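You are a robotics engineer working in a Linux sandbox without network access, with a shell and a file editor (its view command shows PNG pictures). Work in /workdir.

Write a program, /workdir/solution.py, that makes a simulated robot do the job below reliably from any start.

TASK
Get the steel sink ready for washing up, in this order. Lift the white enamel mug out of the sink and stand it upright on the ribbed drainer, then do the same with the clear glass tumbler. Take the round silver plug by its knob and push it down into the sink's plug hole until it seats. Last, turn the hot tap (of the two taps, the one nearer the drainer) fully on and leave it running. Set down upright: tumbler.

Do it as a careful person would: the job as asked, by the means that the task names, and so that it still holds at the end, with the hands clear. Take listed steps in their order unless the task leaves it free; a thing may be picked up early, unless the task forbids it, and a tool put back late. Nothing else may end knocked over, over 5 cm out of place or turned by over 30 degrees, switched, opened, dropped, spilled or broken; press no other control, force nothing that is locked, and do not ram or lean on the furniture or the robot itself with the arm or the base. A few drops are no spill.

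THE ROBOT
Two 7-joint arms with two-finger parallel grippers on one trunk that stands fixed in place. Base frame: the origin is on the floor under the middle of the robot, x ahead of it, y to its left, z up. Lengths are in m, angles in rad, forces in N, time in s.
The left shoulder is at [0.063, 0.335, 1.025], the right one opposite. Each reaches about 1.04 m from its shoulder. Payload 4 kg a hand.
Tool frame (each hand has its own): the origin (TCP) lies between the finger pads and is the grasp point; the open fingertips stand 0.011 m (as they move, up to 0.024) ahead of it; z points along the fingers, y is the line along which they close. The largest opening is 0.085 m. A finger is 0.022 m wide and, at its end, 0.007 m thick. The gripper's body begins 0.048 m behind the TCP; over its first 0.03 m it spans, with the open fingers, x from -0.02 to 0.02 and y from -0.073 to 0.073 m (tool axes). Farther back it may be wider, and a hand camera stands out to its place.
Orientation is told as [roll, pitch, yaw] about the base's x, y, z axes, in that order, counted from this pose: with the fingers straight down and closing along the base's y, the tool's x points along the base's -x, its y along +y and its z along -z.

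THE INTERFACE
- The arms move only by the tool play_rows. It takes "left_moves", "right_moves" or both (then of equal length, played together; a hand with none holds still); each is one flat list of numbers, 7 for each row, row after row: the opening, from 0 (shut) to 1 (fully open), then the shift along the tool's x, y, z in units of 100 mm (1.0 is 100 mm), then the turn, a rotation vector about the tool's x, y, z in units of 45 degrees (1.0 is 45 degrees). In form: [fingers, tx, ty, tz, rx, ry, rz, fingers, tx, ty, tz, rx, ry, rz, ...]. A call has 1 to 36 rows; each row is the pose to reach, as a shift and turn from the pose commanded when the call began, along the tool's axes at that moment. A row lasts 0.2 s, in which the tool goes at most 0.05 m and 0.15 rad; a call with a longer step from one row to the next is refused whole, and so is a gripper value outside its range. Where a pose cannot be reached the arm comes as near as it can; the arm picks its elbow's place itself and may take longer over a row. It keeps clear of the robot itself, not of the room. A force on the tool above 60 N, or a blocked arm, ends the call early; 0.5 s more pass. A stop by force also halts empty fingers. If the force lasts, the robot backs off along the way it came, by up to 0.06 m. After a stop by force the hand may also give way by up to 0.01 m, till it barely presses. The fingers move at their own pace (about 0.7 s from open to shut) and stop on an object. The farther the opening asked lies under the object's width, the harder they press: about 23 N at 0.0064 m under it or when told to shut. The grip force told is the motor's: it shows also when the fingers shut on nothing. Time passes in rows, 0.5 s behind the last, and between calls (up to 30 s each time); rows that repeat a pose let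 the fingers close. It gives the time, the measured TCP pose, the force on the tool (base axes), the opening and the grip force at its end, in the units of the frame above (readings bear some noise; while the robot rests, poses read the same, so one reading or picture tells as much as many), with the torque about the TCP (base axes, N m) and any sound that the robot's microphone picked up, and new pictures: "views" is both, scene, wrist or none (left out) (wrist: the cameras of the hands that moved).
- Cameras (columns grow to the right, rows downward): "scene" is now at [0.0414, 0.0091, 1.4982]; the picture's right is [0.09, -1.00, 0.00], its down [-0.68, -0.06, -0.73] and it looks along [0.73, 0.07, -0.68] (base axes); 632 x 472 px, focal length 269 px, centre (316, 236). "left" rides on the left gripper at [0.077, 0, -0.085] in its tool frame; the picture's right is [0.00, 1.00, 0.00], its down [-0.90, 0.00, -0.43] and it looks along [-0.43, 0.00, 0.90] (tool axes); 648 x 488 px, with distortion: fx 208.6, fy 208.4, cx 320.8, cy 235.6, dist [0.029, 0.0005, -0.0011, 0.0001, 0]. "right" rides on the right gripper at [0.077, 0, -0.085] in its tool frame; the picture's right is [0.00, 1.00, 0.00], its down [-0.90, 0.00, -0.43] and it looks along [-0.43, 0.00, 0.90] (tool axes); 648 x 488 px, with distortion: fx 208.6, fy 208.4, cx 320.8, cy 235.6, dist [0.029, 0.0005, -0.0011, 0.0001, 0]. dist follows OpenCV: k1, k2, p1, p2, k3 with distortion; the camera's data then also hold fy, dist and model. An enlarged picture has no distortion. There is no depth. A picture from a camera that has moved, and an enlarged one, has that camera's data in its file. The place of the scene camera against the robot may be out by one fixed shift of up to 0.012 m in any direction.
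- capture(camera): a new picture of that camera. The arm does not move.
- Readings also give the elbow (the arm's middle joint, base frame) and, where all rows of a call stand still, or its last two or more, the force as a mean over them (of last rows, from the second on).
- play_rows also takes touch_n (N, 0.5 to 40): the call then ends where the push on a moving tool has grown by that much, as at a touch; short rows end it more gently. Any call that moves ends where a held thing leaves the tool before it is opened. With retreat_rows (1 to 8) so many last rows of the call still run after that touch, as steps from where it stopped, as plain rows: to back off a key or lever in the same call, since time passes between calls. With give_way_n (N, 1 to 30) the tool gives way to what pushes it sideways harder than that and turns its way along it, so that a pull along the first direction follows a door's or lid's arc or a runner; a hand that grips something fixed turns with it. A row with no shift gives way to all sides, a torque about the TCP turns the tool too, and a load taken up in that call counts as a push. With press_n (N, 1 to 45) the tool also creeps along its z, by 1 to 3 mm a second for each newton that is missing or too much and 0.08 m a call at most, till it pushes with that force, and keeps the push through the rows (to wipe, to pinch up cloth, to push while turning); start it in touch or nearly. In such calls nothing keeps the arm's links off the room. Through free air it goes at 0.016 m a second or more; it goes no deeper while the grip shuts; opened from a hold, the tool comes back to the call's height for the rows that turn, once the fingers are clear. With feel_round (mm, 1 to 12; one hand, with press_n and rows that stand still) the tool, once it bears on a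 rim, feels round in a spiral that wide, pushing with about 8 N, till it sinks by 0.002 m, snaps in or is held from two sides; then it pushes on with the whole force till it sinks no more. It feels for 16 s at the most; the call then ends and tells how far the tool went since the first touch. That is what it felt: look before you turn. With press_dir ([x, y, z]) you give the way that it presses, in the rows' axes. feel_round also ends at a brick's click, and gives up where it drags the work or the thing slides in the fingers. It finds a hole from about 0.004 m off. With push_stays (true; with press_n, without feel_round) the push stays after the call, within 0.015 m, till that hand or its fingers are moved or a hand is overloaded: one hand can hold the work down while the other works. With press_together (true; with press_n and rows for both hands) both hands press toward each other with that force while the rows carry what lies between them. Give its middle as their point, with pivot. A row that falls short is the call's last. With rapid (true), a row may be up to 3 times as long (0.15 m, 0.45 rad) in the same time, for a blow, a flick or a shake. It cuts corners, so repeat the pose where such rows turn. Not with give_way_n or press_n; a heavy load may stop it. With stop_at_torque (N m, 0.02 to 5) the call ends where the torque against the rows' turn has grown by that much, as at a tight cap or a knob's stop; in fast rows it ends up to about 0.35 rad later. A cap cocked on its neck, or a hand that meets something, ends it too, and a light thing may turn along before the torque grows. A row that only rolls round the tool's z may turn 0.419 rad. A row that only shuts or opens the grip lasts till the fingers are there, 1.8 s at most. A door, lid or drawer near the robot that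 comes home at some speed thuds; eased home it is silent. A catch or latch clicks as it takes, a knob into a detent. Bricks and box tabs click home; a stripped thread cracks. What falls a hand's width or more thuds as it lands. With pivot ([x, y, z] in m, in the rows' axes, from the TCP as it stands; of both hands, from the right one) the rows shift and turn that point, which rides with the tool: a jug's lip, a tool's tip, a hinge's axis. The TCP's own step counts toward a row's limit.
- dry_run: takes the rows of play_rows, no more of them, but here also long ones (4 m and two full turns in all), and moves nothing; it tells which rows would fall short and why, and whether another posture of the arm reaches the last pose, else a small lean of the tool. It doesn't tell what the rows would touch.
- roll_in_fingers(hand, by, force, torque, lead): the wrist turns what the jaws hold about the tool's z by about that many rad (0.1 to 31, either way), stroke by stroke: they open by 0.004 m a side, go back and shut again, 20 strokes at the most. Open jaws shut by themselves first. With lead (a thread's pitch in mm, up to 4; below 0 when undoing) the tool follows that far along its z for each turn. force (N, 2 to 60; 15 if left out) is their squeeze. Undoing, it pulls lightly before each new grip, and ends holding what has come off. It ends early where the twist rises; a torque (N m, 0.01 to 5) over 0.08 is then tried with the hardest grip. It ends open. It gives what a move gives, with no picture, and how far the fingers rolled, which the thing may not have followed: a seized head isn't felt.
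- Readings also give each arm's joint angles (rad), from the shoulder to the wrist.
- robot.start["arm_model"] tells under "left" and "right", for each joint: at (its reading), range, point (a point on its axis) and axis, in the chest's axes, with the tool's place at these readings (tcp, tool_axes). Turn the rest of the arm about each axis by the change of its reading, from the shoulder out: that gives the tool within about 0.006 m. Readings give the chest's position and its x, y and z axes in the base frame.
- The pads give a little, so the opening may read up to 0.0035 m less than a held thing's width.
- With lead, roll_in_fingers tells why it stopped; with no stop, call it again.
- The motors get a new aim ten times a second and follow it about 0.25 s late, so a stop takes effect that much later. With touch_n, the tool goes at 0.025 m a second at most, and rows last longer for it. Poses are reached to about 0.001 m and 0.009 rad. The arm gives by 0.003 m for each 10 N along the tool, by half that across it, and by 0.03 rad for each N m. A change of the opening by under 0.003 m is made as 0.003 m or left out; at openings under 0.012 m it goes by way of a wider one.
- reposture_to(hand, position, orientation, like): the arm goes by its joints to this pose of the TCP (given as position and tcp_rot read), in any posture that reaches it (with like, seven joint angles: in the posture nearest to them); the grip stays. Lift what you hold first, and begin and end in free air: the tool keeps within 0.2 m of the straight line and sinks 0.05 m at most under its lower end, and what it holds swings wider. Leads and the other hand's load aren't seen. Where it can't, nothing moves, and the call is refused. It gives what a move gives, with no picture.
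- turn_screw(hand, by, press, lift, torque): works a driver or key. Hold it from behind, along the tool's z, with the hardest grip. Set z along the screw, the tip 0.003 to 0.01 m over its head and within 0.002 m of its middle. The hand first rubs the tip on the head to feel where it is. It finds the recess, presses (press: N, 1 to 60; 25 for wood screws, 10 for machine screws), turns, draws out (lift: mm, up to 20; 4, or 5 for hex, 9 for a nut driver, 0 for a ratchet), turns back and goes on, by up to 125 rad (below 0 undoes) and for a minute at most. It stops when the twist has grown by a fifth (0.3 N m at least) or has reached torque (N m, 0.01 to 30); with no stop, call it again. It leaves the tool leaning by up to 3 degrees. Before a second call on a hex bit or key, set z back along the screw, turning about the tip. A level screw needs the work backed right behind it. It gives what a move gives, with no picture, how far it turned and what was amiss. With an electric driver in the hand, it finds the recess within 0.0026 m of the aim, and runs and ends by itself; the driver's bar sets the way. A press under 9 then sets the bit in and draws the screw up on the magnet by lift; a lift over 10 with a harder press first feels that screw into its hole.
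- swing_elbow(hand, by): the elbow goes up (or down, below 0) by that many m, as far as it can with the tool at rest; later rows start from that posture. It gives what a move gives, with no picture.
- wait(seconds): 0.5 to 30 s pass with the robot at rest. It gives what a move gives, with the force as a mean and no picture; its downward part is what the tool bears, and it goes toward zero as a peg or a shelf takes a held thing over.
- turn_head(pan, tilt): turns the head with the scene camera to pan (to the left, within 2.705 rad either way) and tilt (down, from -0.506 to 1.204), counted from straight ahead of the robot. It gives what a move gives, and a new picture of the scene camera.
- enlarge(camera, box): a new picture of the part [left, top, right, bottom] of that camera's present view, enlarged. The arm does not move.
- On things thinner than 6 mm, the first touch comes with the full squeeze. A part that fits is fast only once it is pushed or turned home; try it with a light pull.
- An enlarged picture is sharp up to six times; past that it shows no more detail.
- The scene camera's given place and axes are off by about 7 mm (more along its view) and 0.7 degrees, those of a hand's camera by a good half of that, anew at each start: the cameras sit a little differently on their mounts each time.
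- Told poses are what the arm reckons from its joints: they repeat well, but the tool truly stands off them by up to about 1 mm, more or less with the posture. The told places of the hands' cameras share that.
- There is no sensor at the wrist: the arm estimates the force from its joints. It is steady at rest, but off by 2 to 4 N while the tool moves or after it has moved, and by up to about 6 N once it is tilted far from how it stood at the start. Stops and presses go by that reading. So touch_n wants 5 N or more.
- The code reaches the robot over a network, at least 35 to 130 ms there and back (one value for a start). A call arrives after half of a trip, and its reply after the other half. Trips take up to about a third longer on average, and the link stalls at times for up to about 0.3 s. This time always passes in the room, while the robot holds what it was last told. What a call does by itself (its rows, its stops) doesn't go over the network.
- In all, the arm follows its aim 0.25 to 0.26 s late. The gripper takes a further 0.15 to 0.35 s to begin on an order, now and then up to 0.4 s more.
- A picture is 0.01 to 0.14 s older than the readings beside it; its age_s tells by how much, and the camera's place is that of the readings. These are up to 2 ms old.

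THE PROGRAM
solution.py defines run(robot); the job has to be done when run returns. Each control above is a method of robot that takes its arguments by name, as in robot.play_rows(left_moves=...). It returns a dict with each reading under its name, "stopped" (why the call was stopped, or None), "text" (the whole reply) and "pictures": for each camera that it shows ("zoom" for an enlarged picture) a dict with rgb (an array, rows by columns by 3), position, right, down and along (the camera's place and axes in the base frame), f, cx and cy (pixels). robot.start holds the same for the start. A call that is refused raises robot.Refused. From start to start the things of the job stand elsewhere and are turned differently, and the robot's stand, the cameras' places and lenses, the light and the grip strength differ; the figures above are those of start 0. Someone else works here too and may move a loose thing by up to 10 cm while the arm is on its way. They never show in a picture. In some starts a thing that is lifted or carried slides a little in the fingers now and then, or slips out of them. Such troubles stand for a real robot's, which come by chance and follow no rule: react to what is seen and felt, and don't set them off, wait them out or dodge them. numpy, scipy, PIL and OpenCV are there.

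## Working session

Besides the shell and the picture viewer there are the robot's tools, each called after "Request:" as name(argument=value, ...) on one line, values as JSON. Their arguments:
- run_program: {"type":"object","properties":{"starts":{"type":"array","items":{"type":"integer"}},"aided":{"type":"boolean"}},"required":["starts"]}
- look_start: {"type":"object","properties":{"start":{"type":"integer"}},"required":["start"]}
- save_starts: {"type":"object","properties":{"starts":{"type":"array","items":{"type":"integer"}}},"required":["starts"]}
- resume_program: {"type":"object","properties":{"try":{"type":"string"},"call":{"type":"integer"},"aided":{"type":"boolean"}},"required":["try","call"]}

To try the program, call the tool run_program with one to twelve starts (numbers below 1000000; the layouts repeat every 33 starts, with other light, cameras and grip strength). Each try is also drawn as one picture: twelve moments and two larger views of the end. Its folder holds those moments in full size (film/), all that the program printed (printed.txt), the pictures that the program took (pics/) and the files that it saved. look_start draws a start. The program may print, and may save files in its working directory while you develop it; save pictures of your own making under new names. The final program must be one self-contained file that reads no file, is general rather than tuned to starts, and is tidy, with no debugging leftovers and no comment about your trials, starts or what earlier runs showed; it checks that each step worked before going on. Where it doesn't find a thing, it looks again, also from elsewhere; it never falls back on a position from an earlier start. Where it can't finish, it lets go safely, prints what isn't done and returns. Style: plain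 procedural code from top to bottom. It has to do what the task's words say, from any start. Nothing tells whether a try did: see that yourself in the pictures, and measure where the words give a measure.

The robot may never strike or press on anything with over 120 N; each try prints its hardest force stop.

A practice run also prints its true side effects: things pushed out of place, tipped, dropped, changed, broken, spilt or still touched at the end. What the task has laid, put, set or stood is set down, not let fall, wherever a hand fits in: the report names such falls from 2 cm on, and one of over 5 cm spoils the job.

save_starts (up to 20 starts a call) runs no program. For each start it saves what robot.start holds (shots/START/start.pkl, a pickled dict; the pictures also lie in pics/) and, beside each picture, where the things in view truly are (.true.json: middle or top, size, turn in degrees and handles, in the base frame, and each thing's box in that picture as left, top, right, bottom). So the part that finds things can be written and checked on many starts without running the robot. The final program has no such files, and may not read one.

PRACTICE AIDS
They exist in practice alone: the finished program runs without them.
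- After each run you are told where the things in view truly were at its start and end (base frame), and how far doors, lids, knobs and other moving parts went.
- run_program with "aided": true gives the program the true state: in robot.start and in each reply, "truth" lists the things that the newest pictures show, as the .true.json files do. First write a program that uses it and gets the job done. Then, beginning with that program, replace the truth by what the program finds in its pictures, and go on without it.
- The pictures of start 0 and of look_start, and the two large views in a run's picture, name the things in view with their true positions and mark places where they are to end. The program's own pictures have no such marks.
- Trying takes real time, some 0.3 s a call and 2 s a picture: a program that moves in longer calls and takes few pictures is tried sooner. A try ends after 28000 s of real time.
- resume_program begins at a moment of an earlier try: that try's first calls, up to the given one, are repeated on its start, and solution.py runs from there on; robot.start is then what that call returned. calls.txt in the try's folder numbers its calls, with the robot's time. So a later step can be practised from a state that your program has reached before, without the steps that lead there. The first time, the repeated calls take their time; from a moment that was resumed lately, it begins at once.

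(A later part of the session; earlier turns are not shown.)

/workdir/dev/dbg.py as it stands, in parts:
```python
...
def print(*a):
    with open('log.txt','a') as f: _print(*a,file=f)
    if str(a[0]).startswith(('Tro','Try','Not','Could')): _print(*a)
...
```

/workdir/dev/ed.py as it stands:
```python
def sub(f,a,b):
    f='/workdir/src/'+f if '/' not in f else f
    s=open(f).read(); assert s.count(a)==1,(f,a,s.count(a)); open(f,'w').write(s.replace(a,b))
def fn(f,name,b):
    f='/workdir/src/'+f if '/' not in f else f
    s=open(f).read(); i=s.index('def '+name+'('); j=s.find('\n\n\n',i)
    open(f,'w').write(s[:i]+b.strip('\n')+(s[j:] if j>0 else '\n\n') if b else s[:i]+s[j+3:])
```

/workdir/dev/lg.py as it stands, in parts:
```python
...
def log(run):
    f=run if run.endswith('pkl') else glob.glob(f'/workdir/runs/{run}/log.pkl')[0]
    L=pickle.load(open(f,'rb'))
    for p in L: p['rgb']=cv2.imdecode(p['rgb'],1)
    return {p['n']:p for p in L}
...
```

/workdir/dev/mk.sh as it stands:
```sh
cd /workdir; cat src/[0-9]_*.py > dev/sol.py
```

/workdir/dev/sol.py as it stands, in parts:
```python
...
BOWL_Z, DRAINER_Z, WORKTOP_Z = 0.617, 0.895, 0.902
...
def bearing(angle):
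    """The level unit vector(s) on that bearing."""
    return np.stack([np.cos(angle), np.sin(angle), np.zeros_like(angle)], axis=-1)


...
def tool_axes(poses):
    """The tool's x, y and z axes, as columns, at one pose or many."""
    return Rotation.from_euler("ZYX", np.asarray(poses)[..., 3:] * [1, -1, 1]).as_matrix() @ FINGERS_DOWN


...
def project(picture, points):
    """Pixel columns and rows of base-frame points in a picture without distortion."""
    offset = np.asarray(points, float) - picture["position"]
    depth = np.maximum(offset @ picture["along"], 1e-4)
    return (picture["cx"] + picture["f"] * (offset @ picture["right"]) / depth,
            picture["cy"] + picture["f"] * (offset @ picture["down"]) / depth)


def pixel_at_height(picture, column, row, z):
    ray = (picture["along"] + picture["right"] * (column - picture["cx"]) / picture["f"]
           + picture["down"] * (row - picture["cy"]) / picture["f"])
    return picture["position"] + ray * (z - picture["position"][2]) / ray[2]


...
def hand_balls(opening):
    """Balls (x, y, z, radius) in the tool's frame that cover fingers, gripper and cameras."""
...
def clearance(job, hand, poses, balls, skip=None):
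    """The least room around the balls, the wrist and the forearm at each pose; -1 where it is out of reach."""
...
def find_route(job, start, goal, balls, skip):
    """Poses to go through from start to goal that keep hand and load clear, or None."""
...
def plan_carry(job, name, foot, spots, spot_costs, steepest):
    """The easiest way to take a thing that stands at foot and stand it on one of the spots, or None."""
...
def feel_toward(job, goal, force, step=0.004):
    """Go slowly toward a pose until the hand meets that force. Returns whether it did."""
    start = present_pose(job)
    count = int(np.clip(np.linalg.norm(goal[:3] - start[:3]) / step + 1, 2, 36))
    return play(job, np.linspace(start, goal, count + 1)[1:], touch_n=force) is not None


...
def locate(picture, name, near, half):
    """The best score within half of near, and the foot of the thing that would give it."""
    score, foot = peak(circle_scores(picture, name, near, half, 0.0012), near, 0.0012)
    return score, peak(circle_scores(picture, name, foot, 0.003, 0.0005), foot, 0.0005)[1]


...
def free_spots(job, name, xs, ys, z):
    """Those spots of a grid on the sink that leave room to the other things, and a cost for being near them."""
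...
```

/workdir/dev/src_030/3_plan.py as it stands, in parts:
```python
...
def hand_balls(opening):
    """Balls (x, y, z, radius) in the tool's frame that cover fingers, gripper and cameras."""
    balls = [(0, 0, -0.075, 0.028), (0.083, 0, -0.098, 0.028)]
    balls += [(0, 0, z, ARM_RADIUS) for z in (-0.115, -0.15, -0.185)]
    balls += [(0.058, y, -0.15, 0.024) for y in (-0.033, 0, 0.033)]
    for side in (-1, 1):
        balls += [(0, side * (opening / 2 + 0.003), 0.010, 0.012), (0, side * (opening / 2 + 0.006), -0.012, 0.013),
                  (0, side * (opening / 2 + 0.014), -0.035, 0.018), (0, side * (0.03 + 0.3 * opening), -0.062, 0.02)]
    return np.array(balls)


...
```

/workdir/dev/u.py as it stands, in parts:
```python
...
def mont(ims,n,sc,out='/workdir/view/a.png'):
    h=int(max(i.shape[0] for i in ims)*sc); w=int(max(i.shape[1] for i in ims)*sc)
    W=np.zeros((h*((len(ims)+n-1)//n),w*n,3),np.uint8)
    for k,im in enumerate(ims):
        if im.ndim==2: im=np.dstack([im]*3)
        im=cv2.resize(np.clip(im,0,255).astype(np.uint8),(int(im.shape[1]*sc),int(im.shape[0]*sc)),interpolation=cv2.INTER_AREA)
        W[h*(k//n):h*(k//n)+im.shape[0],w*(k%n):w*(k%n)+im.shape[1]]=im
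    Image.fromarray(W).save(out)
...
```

View /workdir/runs/032_start262/film.png

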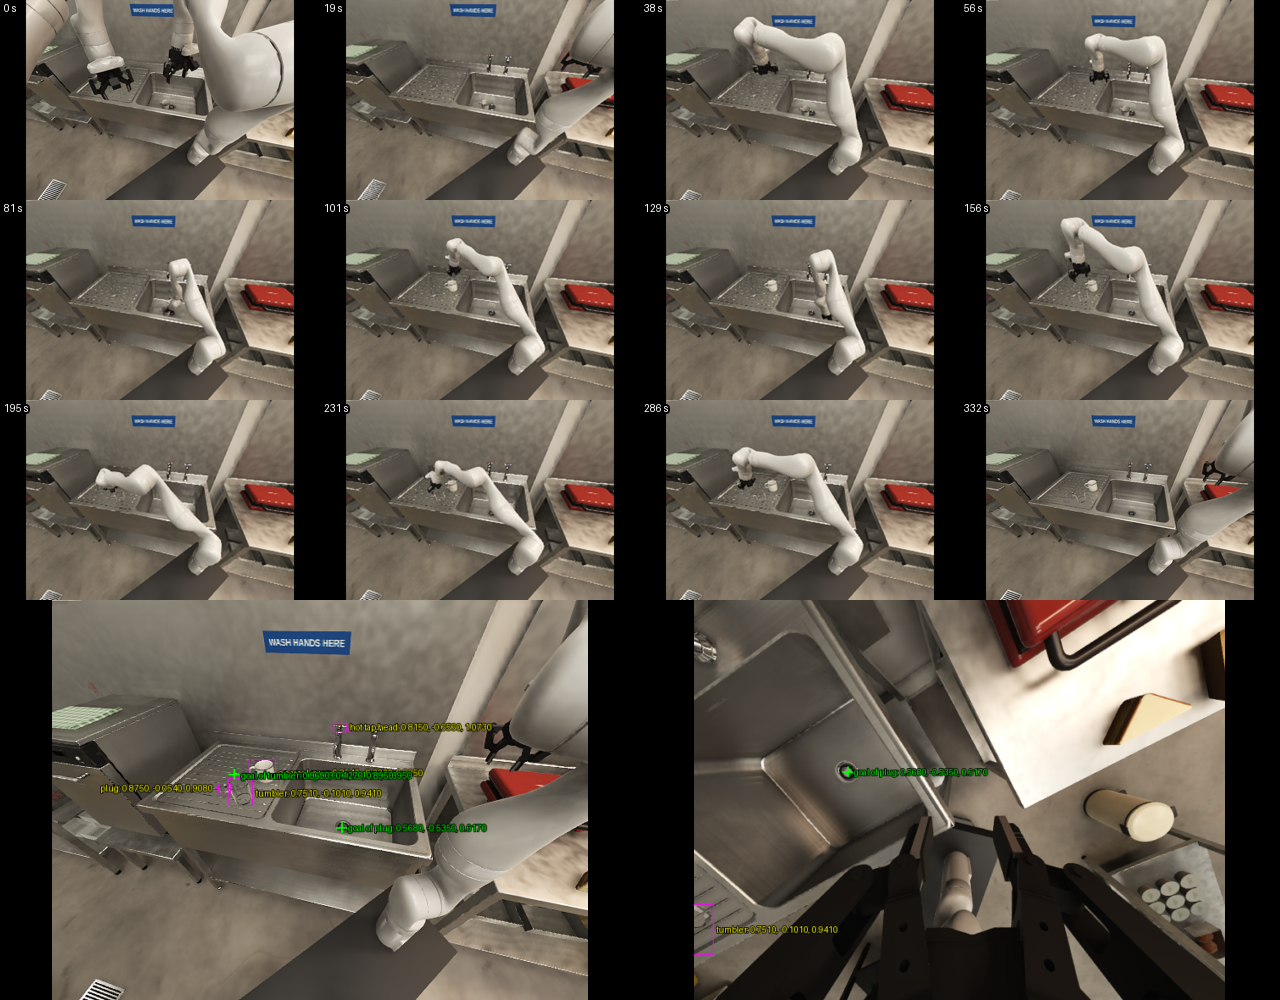

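```bash
cd /workdir && sed -n '1,75p' runs/032_start262/log.txt | grep -vE "fit_upturned|is_look|knob_is|set_fingers|use_hand" | cut -c1-330 | sed -n '5,70p'
```

```text
  39 match_sink pic#20 [ 0.7361 -0.3362  0.902 ] 0.75 0.003 arr(33,) -> (0.5456, [ 0.5729 -0.537  -0.7764]) 
  54 locate pic#30 plug [ 0.8745 -0.0522  0.895 ] 0.03 -> (0.7932, [ 0.8748 -0.0527  0.895 ]) 
  54 inspect plug [ 0.8745 -0.0522  0.895 ] -> True {foot=[ 0.8748 -0.0527  0.895 ] handle=None}
  64 locate pic#37 mug [ 0.6029 -0.4689  0.617 ] 0.03 -> (0.8351, [ 0.6022 -0.4709  0.617 ]) 
  64 inspect mug [ 0.6029 -0.4689  0.617 ] -> True {foot=[ 0.6022 -0.4709  0.617 ] handle=0.733}
  66 locate pic#39 tumbler [ 0.3029 -0.5541  0.617 ] 0.03 -> (0.9212, [ 0.3017 -0.5548  0.617 ]) 
  66 inspect tumbler [ 0.3029 -0.5541  0.617 ] -> True {foot=[ 0.3017 -0.5548  0.617 ] handle=None}
Done: find the sink
  69 locate pic#41 mug [ 0.6022 -0.4709  0.617 ] 0.03 -> (0.8362, [ 0.6017 -0.4707  0.617 ]) 
  69 inspect mug [ 0.6022 -0.4709  0.617 ] -> True {foot=[ 0.6017 -0.4707  0.617 ] handle=0.733}
  69 plan_carry mug [ 0.6017 -0.4707  0.617 ] arr(43, 3) arr(43,) 0.6 -> {cost=0.8142 hand=right held=[-0.0262 -0.041   0.0452] take=[ 0.5876 -0.5093  0.6693 -0.3491  0.525   0.    ] put=[ 0.8531 -0.2785  0.9473 -0.      0.525   0.    ] spot=[ 0.8531 -0.2375  0.895 ]} 
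  74 locate pic#44 mug [ 0.6017 -0.4707  0.617 ] 0.02 -> (0.736, [ 0.6008 -0.4715  0.617 ]) 
  75 locate pic#46 mug [ 0.6008 -0.4715  0.617 ] 0.02 -> (0.682, [ 0.6004 -0.472   0.617 ]) 
  79 feel_toward [ 0.5863 -0.5106  0.6693 -0.3491  0.525   0.    ] 7 0.005 -> False at [ 0.5866 -0.5111  0.67   -0.3496  0.524  -0.002 ] F [0.6 1.4 4.1] w 0.044 el 1.2469 q [ 0.3 -0.4 -0.4]
    carry 49 83 [0.5863, -0.511, 0.7091] 0.0143 43.5
    carry 51 87 [0.643, -0.41, 1.0305] 0.0143 44.1
    carry 52 90 [0.8523, -0.2775, 1.0059] 0.0143 44.2
    carry 53 95 [0.8528, -0.2789, 0.9495] 0.0139 43.8
  95 feel_toward [ 0.8531 -0.2785  0.9323 -0.      0.525   0.    ] 6 0.003 -> True at [ 0.8528 -0.2789  0.9495  0.0006  0.522   0.009 ] F [-0.5  0.   2.2] w 0.0139 el 1.273 q [ 0.5  0.9 -0.3]
    carry 54 96 [0.8528, -0.2789, 0.9494] 0.0384 0.0
  99 feel_toward [ 0.8528 -0.2789  0.9895  0.0006  0.522   0.009 ] 20 0.005 -> False at [ 0.8523 -0.2781  0.9898  0.0036  0.527   0.003 ] F [-0.4  1.2  0.7] w 0.0384 el 1.2819 q [ 0.4  1.  -0.3]
  104 locate pic#59 mug [ 0.8524 -0.2375  0.895 ] 0.03 -> (0.8784, [ 0.8488 -0.244   0.895 ]) 
  104 inspect mug [ 0.8524 -0.2375  0.895 ] -> True {foot=[ 0.8488 -0.244   0.895 ] handle=1.117}
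Done: stand the mug on the drainer
  110 locate pic#62 tumbler [ 0.3017 -0.5548  0.617 ] 0.03 -> (0.93, [ 0.3017 -0.5543  0.617 ]) 
  110 inspect tumbler [ 0.3017 -0.5548  0.617 ] -> True {foot=[ 0.3017 -0.5543  0.617 ] handle=None}
  110 plan_carry tumbler [ 0.3017 -0.5543  0.617 ] arr(29, 3) arr(29,) 0.6 -> {cost=1.019 hand=right held=[-0.0272  0.037   0.0563] take=[ 0.3337 -0.5728  0.6795 -2.0944  0.45    0.    ] put=[ 0.7263 -0.0906  0.9575  0.3491  0.45    0.    ] spot=[ 0.7389 -0.1253  0.895 ]} 
  swing 67 1.9 right by 0.018 got 0.015 tcp moved 0.0005 [ 0.3339 -0.5727  0.7793 -2.0926  0.454   0.003 ] el 1.35 [ 0.7  0.5 -2.4] 
  120 locate pic#68 tumbler [ 0.3017 -0.5543  0.617 ] 0.02 -> (0.8223, [ 0.299  -0.5555  0.617 ]) 
  121 locate pic#70 tumbler [ 0.299  -0.5555  0.617 ] 0.02 -> (0.8593, [ 0.2997 -0.5545  0.617 ]) 
  125 feel_toward [ 0.3317 -0.573   0.6795 -2.0944  0.45    0.    ] 7 0.005 -> False at [ 0.3313 -0.5724  0.6803 -2.0966  0.442  -0.007 ] F [ 1.5 -0.2  0.5] w 0.0443 el 1.263 q [ 0.7  0.2 -2.5]
    carry 73 129 [0.3323, -0.5719, 0.7196] 0.0115 43.9
    carry 75 132 [0.4537, -0.442, 0.8236] 0.0115 43.5
    carry 76 135 [0.5746, -0.3114, 0.9265] 0.0115 43.7
    carry 77 138 [0.6979, -0.1832, 1.0295] 0.0115 43.9
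  swing 78 1.8 right by 0.027 got 0.022 tcp moved 0.0008 [ 0.6979 -0.1832  1.0295  0.3456  0.443   0.004 ] el 1.38 [0.2 0.9 0. ] load
    carry 79 142 [0.7259, -0.0903, 1.0179] 0.0115 43.6
    carry 80 147 [0.7261, -0.0905, 0.961] 0.0115 43.5
  147 feel_toward [ 0.7263 -0.0906  0.9425  0.3491  0.45    0.    ] 6 0.003 -> True at [ 0.7261 -0.0905  0.961   0.3546  0.445  -0.007 ] F [-0.6  0.7 -1.9] w 0.0115 el 1.3382 q [ 0.2  0.8 -0.1]
    carry 81 149 [0.7262, -0.0906, 0.9611] 0.0381 0.1
  151 feel_toward [ 0.7261 -0.0905  1.001   0.3546  0.445  -0.007 ] 20 0.005 -> False at [ 0.726  -0.0908  1.0017  0.3556  0.442  -0.012 ] F [0.2 0.1 0.3] w 0.0381 el 1.345 q [ 0.2  0.9 -0.1]
  156 locate pic#86 tumbler [ 0.7391 -0.1253  0.895 ] 0.03 -> (0.9009, [ 0.7345 -0.12    0.895 ]) 
  156 inspect tumbler [ 0.7391 -0.1253  0.895 ] -> True {foot=[ 0.7345 -0.12    0.895 ] handle=None}
Done: stand the tumbler on the drainer
```

```bash
cd /workdir && cat > dev/t16.py <<'E'
import sys,re; sys.path.insert(0,'dev')
from sol import *
np.set_printoptions(precision=3,suppress=True)
ang=np.radians(np.arange(0,360,3.))
for l in open('runs/032_start262/log.txt'):
    m=re.search(r'(\d+) feel_toward.* 7 0.005 -> True at \[(.*?)\]',l)
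    if m:
        p=np.array(m[2].split(),float)
        out=[]
        for nm,f,r,h in (('tum0',[.7345,-.12,.895],.04,.092),('tum1',[.751,-.101,.895],.04,.092),('mug',[.8488,-.244,.895],.044,.08)):
            pts=(np.array(f)+[0,0,h]+r*bearing(ang)-p[:3])@tool_axes(p)
            k=np.argmin(np.hypot(pts[:,0],pts[:,1])); out.append(f'{nm} {pts[k]} r={np.hypot(*pts[k,:2]):.3f}')
        print(m[1],p,*out)
E
python3 dev/t16.py; grep -n "! call" runs/032_start262/log.txt | cut -c1-300; ls runs/032_start262/film
```

```text
179 [ 0.868 -0.052  0.962 -0.177  0.742  0.007] tum0 [-0.054  0.057 -0.084] r=0.078 tum1 [-0.042  0.038 -0.073] r=0.057 mug [ 0.018  0.149 -0.003] r=0.150
212 [ 0.87  -0.063  0.963  1.028  0.897  0.017] tum0 [-0.044 -0.052 -0.092] r=0.068 tum1 [-0.03  -0.046 -0.076] r=0.055 mug [-0.074  0.044 -0.113] r=0.086
229 [ 0.869 -0.058  0.955  0.697  0.669 -0.005] tum0 [-0.063 -0.021 -0.092] r=0.067 tum1 [-0.045 -0.022 -0.077] r=0.050 mug [-0.075  0.092 -0.085] r=0.119
248 [ 0.866 -0.051  0.962 -0.344  0.894 -0.009] tum0 [-0.036  0.072 -0.084] r=0.080 tum1 [-0.029  0.049 -0.076] r=0.057 mug [0.038 0.144 0.027] r=0.149
262 [ 0.867 -0.053  0.955 -0.004  0.669 -0.002] tum0 [-0.061  0.04  -0.089] r=0.073 tum1 [-0.046  0.025 -0.077] r=0.052 mug [-0.001  0.147 -0.027] r=0.147
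280 [ 0.864 -0.051  0.969 -0.33   1.044 -0.018] tum0 [-0.03   0.07  -0.085] r=0.076 tum1 [-0.024  0.047 -0.076] r=0.053 mug [0.028 0.143 0.039] r=0.146
300 [ 0.87  -0.062  0.956  1.041  0.904  0.012] tum0 [-0.039 -0.053 -0.098] r=0.065 tum1 [-0.026 -0.046 -0.082] r=0.053 mug [-0.069  0.041 -0.119] r=0.080
318 [ 0.869 -0.058  0.955  0.702  0.672 -0.007] tum0 [-0.063 -0.022 -0.091] r=0.067 tum1 [-0.045 -0.022 -0.077] r=0.050 mug [-0.076  0.092 -0.085] r=0.119
00_0s.png
01_19s.png
02_38s.png
03_56s.png
04_81s.png
05_101s.png
06_129s.png
07_156s.png
08_195s.png
09_231s.png
10_286s.png
11_332s.png
```

```bash
cd /workdir && cat dev/lg.py; python3 dev/lg.py 032_start262 3 0.65 86 96 100 102 108 113
```

```text
import sys,pickle,glob,cv2,numpy as np
sys.path.insert(0,'/workdir/dev')
from u import mont
def log(run):
    f=run if run.endswith('pkl') else glob.glob(f'/workdir/runs/{run}/log.pkl')[0]
    L=pickle.load(open(f,'rb'))
    for p in L: p['rgb']=cv2.imdecode(p['rgb'],1)
    return {p['n']:p for p in L}
if __name__=='__main__':
    L=log(sys.argv[1]); mont([L[int(n)]['rgb'] for n in sys.argv[4:]],int(sys.argv[2]),float(sys.argv[3]))
```

View /workdir/view/a.png

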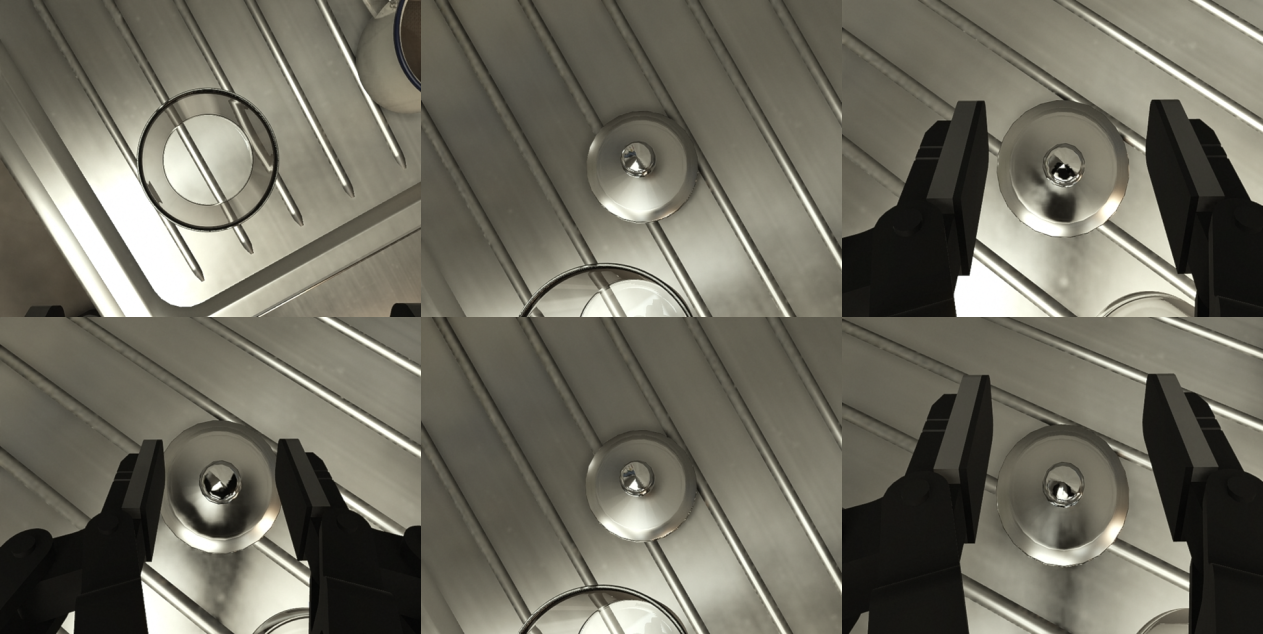

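```bash
cd /workdir && cat > dev/t17.py <<'E'
import sys,re; sys.path.insert(0,'dev')
from sol import *
from lg import log
np.set_printoptions(precision=4,suppress=True)
L=log('032_start262')
for n,p in L.items():
    if n>=86 and p['by'][-4:][0] in('inspect',) or n in (86,96,108):
        print(n,p['by'],p['pose'],locate(p,'tumbler',np.array([.742,-.11,.895]),.03))
E
python3 dev/t17.py; sed -n 84,101p runs/032_start262/calls.txt
```

```text
86 ['inspect', 'look_from', 'hand_picture', 'enlarge_at'] [ 0.6926 -0.1385  1.1323  0.2686  0.297   0.002 ] (np.float32(0.8561017), array([ 0.7355, -0.1244,  0.895 ]))
96 ['inspect', 'look_from', 'hand_picture', 'enlarge_at'] [ 0.7887 -0.1193  1.0611  0.2686  0.452   0.005 ] (np.float32(0.13176826), array([ 0.775, -0.081,  0.895]))
108 ['inspect', 'look_from', 'hand_picture', 'enlarge_at'] [ 0.7885 -0.1197  1.0613  0.2736  0.449  -0.004 ] (np.float32(0.18739307), array([ 0.775, -0.079,  0.895]))
121 ['inspect', 'look_from', 'hand_picture', 'enlarge_at'] [ 0.775  -0.0311  1.0569  0.2686  0.598  -0.005 ] (np.float32(0.12711205), array([ 0.7703, -0.1139,  0.895 ]))
136 ['inspect', 'look_from', 'hand_picture', 'enlarge_at'] [ 0.7744 -0.0309  1.0575  0.2726  0.595  -0.    ] (np.float32(0.095725276), array([ 0.7698, -0.1152,  0.895 ]))
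147 ['inspect', 'look_from', 'hand_picture', 'enlarge_at'] [ 0.7751 -0.0312  1.0575  0.2776  0.602   0.002 ] (np.float32(0.06659064), array([ 0.772 , -0.1184,  0.895 ]))
160 ['inspect', 'look_from', 'hand_picture', 'enlarge_at'] [ 0.7751 -0.0308  1.0586  0.2686  0.597   0.    ] (np.float32(0.07774311), array([ 0.771 , -0.1176,  0.895 ]))
171 ['inspect', 'look_from', 'hand_picture', 'enlarge_at'] [ 0.7747 -0.0305  1.0578  0.2736  0.6     0.004 ] (np.float32(0.07403063), array([ 0.771 , -0.1164,  0.895 ]))
186 ['inspect', 'look_from', 'hand_picture', 'enlarge_at'] [ 0.774  -0.031   1.0575  0.2756  0.599   0.    ] (np.float32(0.08177155), array([ 0.7705, -0.1171,  0.895 ]))
202 ['inspect', 'look_from', 'hand_picture', 'enlarge_at'] [ 0.7753 -0.0306  1.0582  0.2706  0.598   0.    ] (np.float32(0.07521561), array([ 0.771 , -0.1176,  0.895 ]))
84 154.3 s play_rows
85 156.2 s play_rows
86 156.3 s enlarge
87 159.0 s play_rows
88 161.6 s play_rows
89 161.8 s enlarge
90 163.5 s play_rows
91 163.7 s enlarge
92 166.0 s play_rows
93 168.2 s play_rows
94 170.2 s play_rows
95 171.9 s play_rows
96 172.0 s enlarge
97 172.3 s enlarge
98 174.1 s play_rows
99 175.8 s play_rows
100 175.9 s enlarge
101 177.8 s play_rows
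```

```bash
cd /workdir && cat > dev/t17.py <<'E'
import sys,re; sys.path.insert(0,'dev')
from sol import *
from lg import log
from u import mont
np.set_printoptions(precision=4,suppress=True)
L=log('032_start262'); ims=[]
ang=np.radians(np.arange(0,360,4.))
for n in (86,96,108):
    p=L[n]; im=p['rgb'].copy()
    for f,c in (([.7345,-.12,.895],(255,0,0)),([.751,-.101,.895],(0,255,0)),([.7391,-.1253,.895],(0,0,255))):
        u,v=project(p,np.array(f)+[0,0,.091]+.0382*bearing(ang))
        for a,b in zip(u,v): cv2.circle(im,(int(a),int(b)),1,c,-1)
    ims.append(im)
    print(n,p['position'],p['shift'],locate(p,'tumbler',np.array([.7391,-.1253,.895]),.03))
mont(ims,2,1)
E
python3 dev/t17.py
```

```text
86 [ 0.7396 -0.1252  1.2363] [-0.0004 -0.0046  0.0028] (np.float32(0.85590434), array([ 0.7357, -0.1246,  0.895 ]))
96 [ 0.8192 -0.1111  1.1712] [-0.0004 -0.0046  0.0028] (np.float32(0.031181494), array([ 0.7571, -0.1037,  0.895 ]))
108 [ 0.8199 -0.1101  1.1713] [-0.0004 -0.0046  0.0028] (np.float32(0.02930704), array([ 0.7583, -0.1039,  0.895 ]))
```

View /workdir/view/a.png

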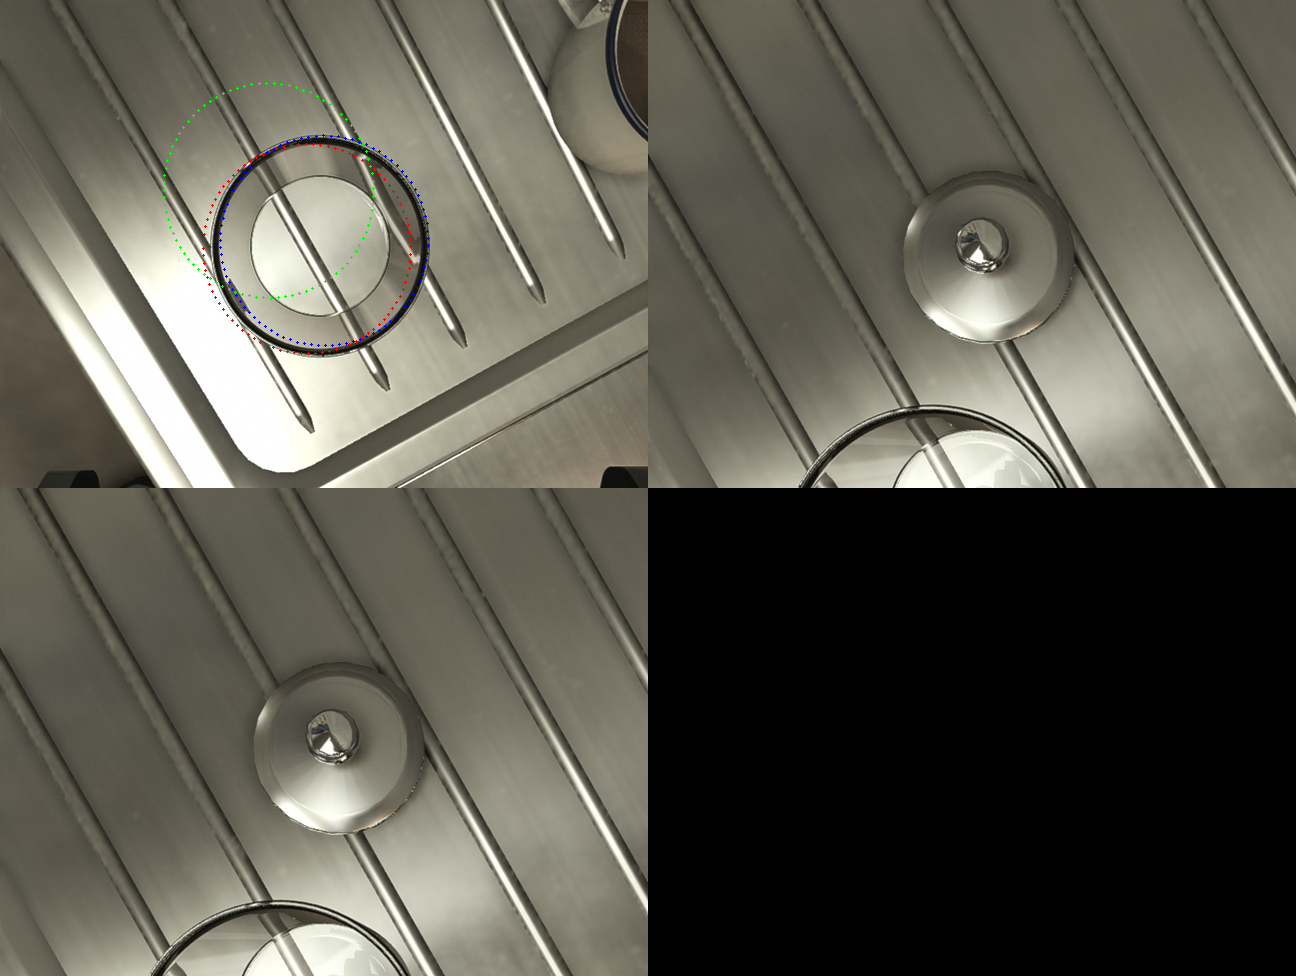

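```bash
cd /workdir && cat > dev/t17.py <<'E'
import sys,re; sys.path.insert(0,'dev')
from sol import *
from lg import log
from u import mont
np.set_printoptions(precision=4,suppress=True)
L=log('032_start262'); ims=[]
p=L[96]
print(p['position'],p['along'],p['f'],p['cx'],p['cy'])
for z in (.986,.9):
  pts=np.array([pixel_at_height(p,u,v,z) for u,v in ((155,487),(277,408),(413,487))])
  A=np.c_[2*pts[:,:2],np.ones(3)]; s=np.linalg.solve(A,(pts[:,:2]**2).sum(1)); print(z,s[:2],np.sqrt(s[2]+s[:2]@s[:2]))
E
python3 dev/t17.py; python3 dev/lg.py 032_start262 4 0.5 96 108 121 136 147 160 186 202
```

```text
[ 0.8192 -0.1111  1.1712] [ 0.0074  0.0062 -1.    ] 684.9 431.1 423.4
0.986 [ 0.7762 -0.081 ] 0.039166750616857496
0.9 [ 0.7563 -0.067 ] 0.05735433459659992
```

View /workdir/view/a.png

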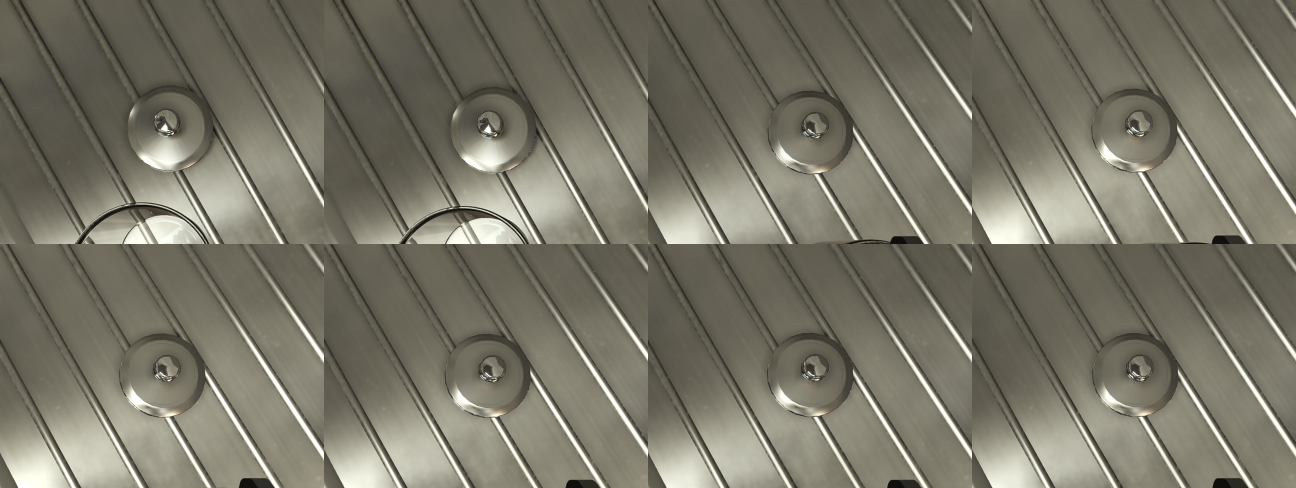

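```bash
cd /workdir && cat > dev/t18.py <<'E'
import sys,re; sys.path.insert(0,'dev')
from sol import *
from lg import log
np.set_printoptions(precision=3,suppress=True)
L=log('032_start262')
job=SimpleNamespace(sink=L[96]['sink'],hand='right',missed={'right':[],'left':[]},things={
 'tumbler':SimpleNamespace(foot=np.array([.7345,-.12,.895]),handle=None),'mug':SimpleNamespace(foot=np.array([.8488,-.244,.895]),handle=1.117),'plug':SimpleNamespace(foot=np.array([.8748,-.0527,.895]),handle=None)})
b=hand_balls(.085)
a=L[91]['pose']; g=L[96]['pose']
r=find_route(job,a,g,b,None)
for p in r:
    leg=np.linspace(a,p,12); print(p, clearance(job,'right',leg,b)); a=p
a=L[86]['pose']; g=L[89]['pose']
r=find_route(job,a,g,b,None)
for p in r:
    leg=np.linspace(a,p,12); print(p, clearance(job,'right',leg,b)); a=p
E
python3 dev/t18.py
cat > dev/moved.py <<'E'
import sys,re,glob,os,numpy as np
for d in sorted(glob.glob('runs/0[23]*_start*')):
    if not os.path.exists(d+'/log.txt'): continue
    t=open(d+'/log.txt').read()
    print(d,[ (n,re.findall(r'inspect '+n+r'.*True \{foot=\[(.*?)\]',t)[-1:]) for n in ('mug','tumbler')])
E
python3 dev/moved.py | grep -E "03[02]_"; ls runs/032_start262
```

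```text
[ 0.697 -0.182  1.1    0.269  0.452  0.005] [0.037 0.075 0.114 0.108 0.095 0.067 0.049 0.035 0.061 0.054 0.061 0.093]
[ 0.789 -0.119  1.061  0.269  0.452  0.005] [0.093 0.089 0.085 0.082 0.078 0.075 0.071 0.067 0.064 0.061 0.058 0.058]
[ 0.518 -0.483  0.782 -0.775  0.002  0.005] [0.125 0.094 0.072 0.068 0.082 0.065 0.071 0.092 0.108 0.099 0.11  0.116]
runs/030_start200 [('mug', ['0.8675 0.3696 0.895 ']), ('tumbler', ['0.6085 0.5105 0.895 '])]
runs/030_start201 [('mug', ['0.6019 0.5606 0.895 ']), ('tumbler', ['0.5571 0.3002 0.895 '])]
runs/030_start202 [('mug', ['0.732  0.1701 0.895 ']), ('tumbler', ['0.8471 0.3721 0.895 '])]
runs/030_start203 [('mug', ['0.682  0.4617 0.895 ']), ('tumbler', ['0.562  0.1822 0.895 '])]
runs/030_start204 [('mug', ['0.7272 0.1262 0.895 ']), ('tumbler', ['0.5621 0.1399 0.895 '])]
runs/030_start205 [('mug', ['0.6013 0.4845 0.895 ']), ('tumbler', ['0.7574 0.3966 0.895 '])]
runs/030_start206 [('mug', ['0.7938 0.3618 0.895 ']), ('tumbler', ['0.7977 0.5761 0.895 '])]
runs/030_start207 [('mug', ['0.7206 0.1865 0.895 ']), ('tumbler', ['0.5683 0.1944 0.895 '])]
runs/030_start208 [('mug', ['0.6841 0.2581 0.895 ']), ('tumbler', ['0.5767 0.1841 0.895 '])]
runs/030_start209 [('mug', ['0.6034 0.5472 0.895 ']), ('tumbler', ['0.5581 0.2776 0.895 '])]
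runs/030_start210 [('mug', ['0.5148 0.7494 0.895 ']), ('tumbler', ['0.3128 0.7831 0.895 '])]
runs/030_start229 [('mug', [' 0.8446 -0.2446  0.895 ']), ('tumbler', [' 0.731  -0.1201  0.895 '])]
runs/032_start211 [('mug', ['0.7603 0.1676 0.895 ']), ('tumbler', ['0.5987 0.2615 0.895 '])]
runs/032_start212 [('mug', ['0.7579 0.1758 0.895 ']), ('tumbler', ['0.5552 0.2933 0.895 '])]
runs/032_start213 [('mug', ['0.763  0.3785 0.895 ']), ('tumbler', ['0.6002 0.4686 0.895 '])]
runs/032_start214 [('mug', ['0.7231 0.2589 0.895 ']), ('tumbler', ['0.5609 0.1843 0.895 '])]
runs/032_start215 [('mug', ['0.599  0.3783 0.895 ']), ('tumbler', ['0.7575 0.4644 0.895 '])]
runs/032_start216 [('mug', ['0.7686 0.3871 0.895 ']), ('tumbler', ['0.8439 0.2133 0.895 '])]
runs/032_start217 [('mug', ['0.6402 0.5069 0.895 ']), ('tumbler', ['0.5624 0.3801 0.895 '])]
runs/032_start218 [('mug', ['0.7153 0.1401 0.895 ']), ('tumbler', ['0.6394 0.4603 0.895 '])]
runs/032_start219 [('mug', ['0.8028 0.3071 0.895 ']), ('tumbler', ['0.5603 0.1857 0.895 '])]
runs/032_start220 [('mug', ['0.7222 0.39   0.895 ']), ('tumbler', ['0.5572 0.2415 0.895 '])]
runs/032_start243 [('mug', ['0.5058 0.751  0.895 ']), ('tumbler', ['0.3064 0.8348 0.895 '])]
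runs/032_start262 [('mug', [' 0.8488 -0.244   0.895 ']), ('tumbler', [' 0.7345 -0.12    0.895 '])]
calls.txt
film
film.png
log.pkl
log.txt
pics
printed.txt
solution.py
```

```bash
cd /workdir && cat > dev/t16.py <<'E'
import sys,re; sys.path.insert(0,'dev')
from sol import *
from lg import log
np.set_printoptions(precision=3,suppress=True,linewidth=200)
ang=np.radians(np.arange(0,360,3.))
L=log('032_start262')
job=SimpleNamespace(sink=L[96]['sink'],hand='right',missed={'right':[],'left':[]},things={
 'tumbler':SimpleNamespace(foot=np.array([.751,-.101,.895]),handle=None),'mug':SimpleNamespace(foot=np.array([.8488,-.244,.895]),handle=1.117),'plug':SimpleNamespace(foot=np.array([.8748,-.0527,.895]),handle=None)})
b=hand_balls(.044)
for l in open('runs/032_start262/log.txt'):
    m=re.search(r'(\d+) feel_toward.* 7 0.005 -> True at \[(.*?)\]',l)
    if m:
        p=np.array(m[2].split(),float)
        pts=(np.array([.751,-.101,.895+.092])+.04*bearing(ang)-p[:3])@tool_axes(p)
        r=np.hypot(pts[:,0],pts[:,1])
        print(m[1],p,clearance(job,'right',p[None],b[b[:,2]<-.02],'plug'),[ (z,round(r[pts[:,2]<z].min(),3)) for z in (-.06,-.07,-.08,-.09,-.1) if (pts[:,2]<z).any()], pts[np.argmax(pts[:,0])])
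for f in ([.776,-.081,.895],[.751,-.101,.895]):
    job.things['tumbler'].foot=np.array(f)
    stops=free_spots(job,'plug',(-0.13, -0.05), (-0.13, -0.04, 0.06, 0.15), BOWL_Z)[0]
    print(plan_carry(job,'plug',job.things['plug'].foot,stops,np.zeros(len(stops)),1.05))
E
python3 dev/t16.py; cat dev/grip.py | head -30
```

```text
179 [ 0.868 -0.052  0.962 -0.177  0.742  0.007] [0.016] [(-0.06, np.float64(0.057)), (-0.07, np.float64(0.057)), (-0.08, np.float64(0.059)), (-0.09, np.float64(0.068)), (-0.1, np.float64(0.079))] [-0.032  0.068 -0.064]
212 [ 0.87  -0.063  0.963  1.028  0.897  0.017] [0.005] [(-0.06, np.float64(0.055)), (-0.07, np.float64(0.055)), (-0.08, np.float64(0.056)), (-0.09, np.float64(0.06)), (-0.1, np.float64(0.069))] [-0.015 -0.083 -0.056]
229 [ 0.869 -0.058  0.955  0.697  0.669 -0.005] [0.015] [(-0.06, np.float64(0.05)), (-0.07, np.float64(0.05)), (-0.08, np.float64(0.051)), (-0.09, np.float64(0.062)), (-0.1, np.float64(0.074))] [-0.041 -0.042 -0.074]
248 [ 0.866 -0.051  0.962 -0.344  0.894 -0.009] [0.005] [(-0.06, np.float64(0.057)), (-0.07, np.float64(0.057)), (-0.08, np.float64(0.058)), (-0.09, np.float64(0.062)), (-0.1, np.float64(0.072))] [-0.012  0.088 -0.055]
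262 [ 0.867 -0.053  0.955 -0.004  0.669 -0.002] [0.016] [(-0.06, np.float64(0.052)), (-0.07, np.float64(0.052)), (-0.08, np.float64(0.053)), (-0.09, np.float64(0.064)), (-0.1, np.float64(0.075))] [-0.04   0.048 -0.073]
280 [ 0.864 -0.051  0.969 -0.33   1.044 -0.018] [0.001] [(-0.06, np.float64(0.053)), (-0.07, np.float64(0.053)), (-0.08, np.float64(0.053)), (-0.09, np.float64(0.056)), (-0.1, np.float64(0.063))] [-0.01   0.084 -0.051]
300 [ 0.87  -0.062  0.956  1.041  0.904  0.012] [0.002] [(-0.06, np.float64(0.053)), (-0.07, np.float64(0.053)), (-0.08, np.float64(0.053)), (-0.09, np.float64(0.055)), (-0.1, np.float64(0.062))] [-0.009 -0.084 -0.06 ]
318 [ 0.869 -0.058  0.955  0.702  0.672 -0.007] [0.015] [(-0.06, np.float64(0.05)), (-0.07, np.float64(0.05)), (-0.08, np.float64(0.052)), (-0.09, np.float64(0.063)), (-0.1, np.float64(0.074))] [-0.041 -0.042 -0.074]
None
None
import re,glob,sys
sys.path.insert(0,'/workdir/dev')
from lg import *
for f in sorted(sum([glob.glob(f'/workdir/runs/{r}_start*/log.txt') for r in sys.argv[1:]],[])):
    run=f.split('/')[-2]; L=log(run); lifts=[p for p in L.values() if 'lift' in p['by']]; T=open(f).read().split('\n'); k=0
    for i,l in enumerate(T):
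        m=re.search(r'plan_carry (\w+).*take=\[([^\]]*)\]',l)
        if m: name=m[1]; lean=float(m[2].split()[4])
        if 'set_fingers 0 ->' in l and name!='plug':
            g=lambda s:np.array(re.search(r' at \[([^\]]*)\]',s)[1].split(),float)
            d=g(l)-g(T[i-1]); t=lifts[k]['truth'].get({'mug':'enamel mug'}.get(name,name),{}) if k<len(lifts) else {}; k+=1
            goal=float(re.search(r'feel_toward \[([^\]]*)\]',T[i-1])[1].split()[2])
            print(run,name,lean,'touch' if '-> True' in T[i-1] else '',round(1000*(g(T[i-1])[2]-goal)),'moved',(1000*d[:3]).round(),re.search(r'F \[.*w \S+',l)[0],'after',T[i+1].split()[-2:],'tilt',t.get('tilt'))
```

```bash
cd /workdir; cat dev/cov.py; python3 - <<'E'
import sys; sys.path.insert(0,'dev')
from ed import *
sub('3_plan.py','''    balls += [(0.058, y''','''    balls += [(x, y, -0.092, 0.018) for x, y, _ in 0.038 * bearing(np.radians(np.arange(90, 271, 30.0)))]
    balls += [(0.058, y''')
E
sh dev/mk.sh; sed -i 's/for f in (\[.776,-.081,.895\],\[.751,-.101,.895\])/for f in ([.776,-.081,.895],[.751,-.101,.895],[.7345,-.12,.895],[.7389,-.1253,.895],[.744,-.12,.895])/' dev/t16.py; python3 dev/t16.py | cut -c1-330 | sed 's/\[(-0.06.*//'
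```

```text
from sol import *
import sol,sys
name=sys.argv[1]
res=[]
def fake(job,name,plan,push=0): res.append(plan)
sol.carry=fake
rows={}
for S in ([.748,.355,.785],[.568,-.535,-.785],[.73,-.128,0],[.73,-.278,0]):
    S=np.array(S); A=DRAINER if len(sys.argv)>2 else BOWL; m=RADIUS[name]+.006
    for x in np.linspace(A[1]-m,A[0]+m,8):
        r=''
        for y in np.linspace(A[3]-m,A[2]+m,7):
            job=SimpleNamespace(missed={'left':[],'right':[]},sink=S,hand='right',things={name:SimpleNamespace(foot=from_sink(S,[x,y,BOWL_Z if A is BOWL else DRAINER_Z]),handle=S[2]+np.arctan2(-y,-x) if name=='mug' else None)})
            if name=='plug': spots,costs,st=from_sink(S,[[0,0,BOWL_Z]]),np.zeros(1),.3
            else: spots,costs=free_spots(job,name,np.arange(-.17,.12,.08),np.arange(.41,.74,.08),DRAINER_Z); st=.6
            stops=np.vstack([free_spots(job, name, (-0.13, -0.05), (-0.13, -0.04, 0.06, 0.15), BOWL_Z)[0],free_spots(job, name, (-0.19, -0.1), (0.39, 0.47), DRAINER_Z)[0]])
            p=plan_carry(job,name,job.things[name].foot,stops,np.zeros(len(stops)),1.05)
            r+=' %s%x'%(p.hand[0],round(p.take[4]/.075)) if p else ' --'
        rows.setdefault(round(x,3),[]).append(r)
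for x,r in rows.items(): print('%6.3f'%x,' |'.join(r))
179 [ 0.868 -0.052  0.962 -0.177  0.742  0.007] [0.006] 
212 [ 0.87  -0.063  0.963  1.028  0.897  0.017] [0.004] 
229 [ 0.869 -0.058  0.955  0.697  0.669 -0.005] [0.001] 
248 [ 0.866 -0.051  0.962 -0.344  0.894 -0.009] [0.005] 
262 [ 0.867 -0.053  0.955 -0.004  0.669 -0.002] [0.002] 
280 [ 0.864 -0.051  0.969 -0.33   1.044 -0.018] [-0.] 
300 [ 0.87  -0.062  0.956  1.041  0.904  0.012] [-0.001] 
318 [ 0.869 -0.058  0.955  0.702  0.672 -0.007] [0.002] 
None
None
namespace(cost=np.float64(1.4581513182074082), hand='right', held=array([-0.016,  0.   ,  0.032]), take=array([ 0.868, -0.053,  0.93 ,  0.   ,  0.675,  0.   ]), put=array([ 0.635, -0.397,  0.652,  0.349,  0.675,  0.   ]), spot=array([ 0.642, -0.395,  0.617]))
namespace(cost=np.float64(1.4662768974280531), hand='right', held=array([-0.016,  0.   ,  0.032]), take=array([ 0.868, -0.053,  0.93 ,  0.   ,  0.675,  0.   ]), put=array([ 0.635, -0.397,  0.652,  0.349,  0.675,  0.   ]), spot=array([ 0.642, -0.395,  0.617]))
namespace(cost=np.float64(1.6809171267703844), hand='right', held=array([-0.018,  0.   ,  0.031]), take=array([ 0.867, -0.051,  0.93 , -0.175,  0.75 ,  0.   ]), put=array([ 0.635, -0.398,  0.652,  0.349,  0.75 ,  0.   ]), spot=array([ 0.642, -0.395,  0.617]))
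```

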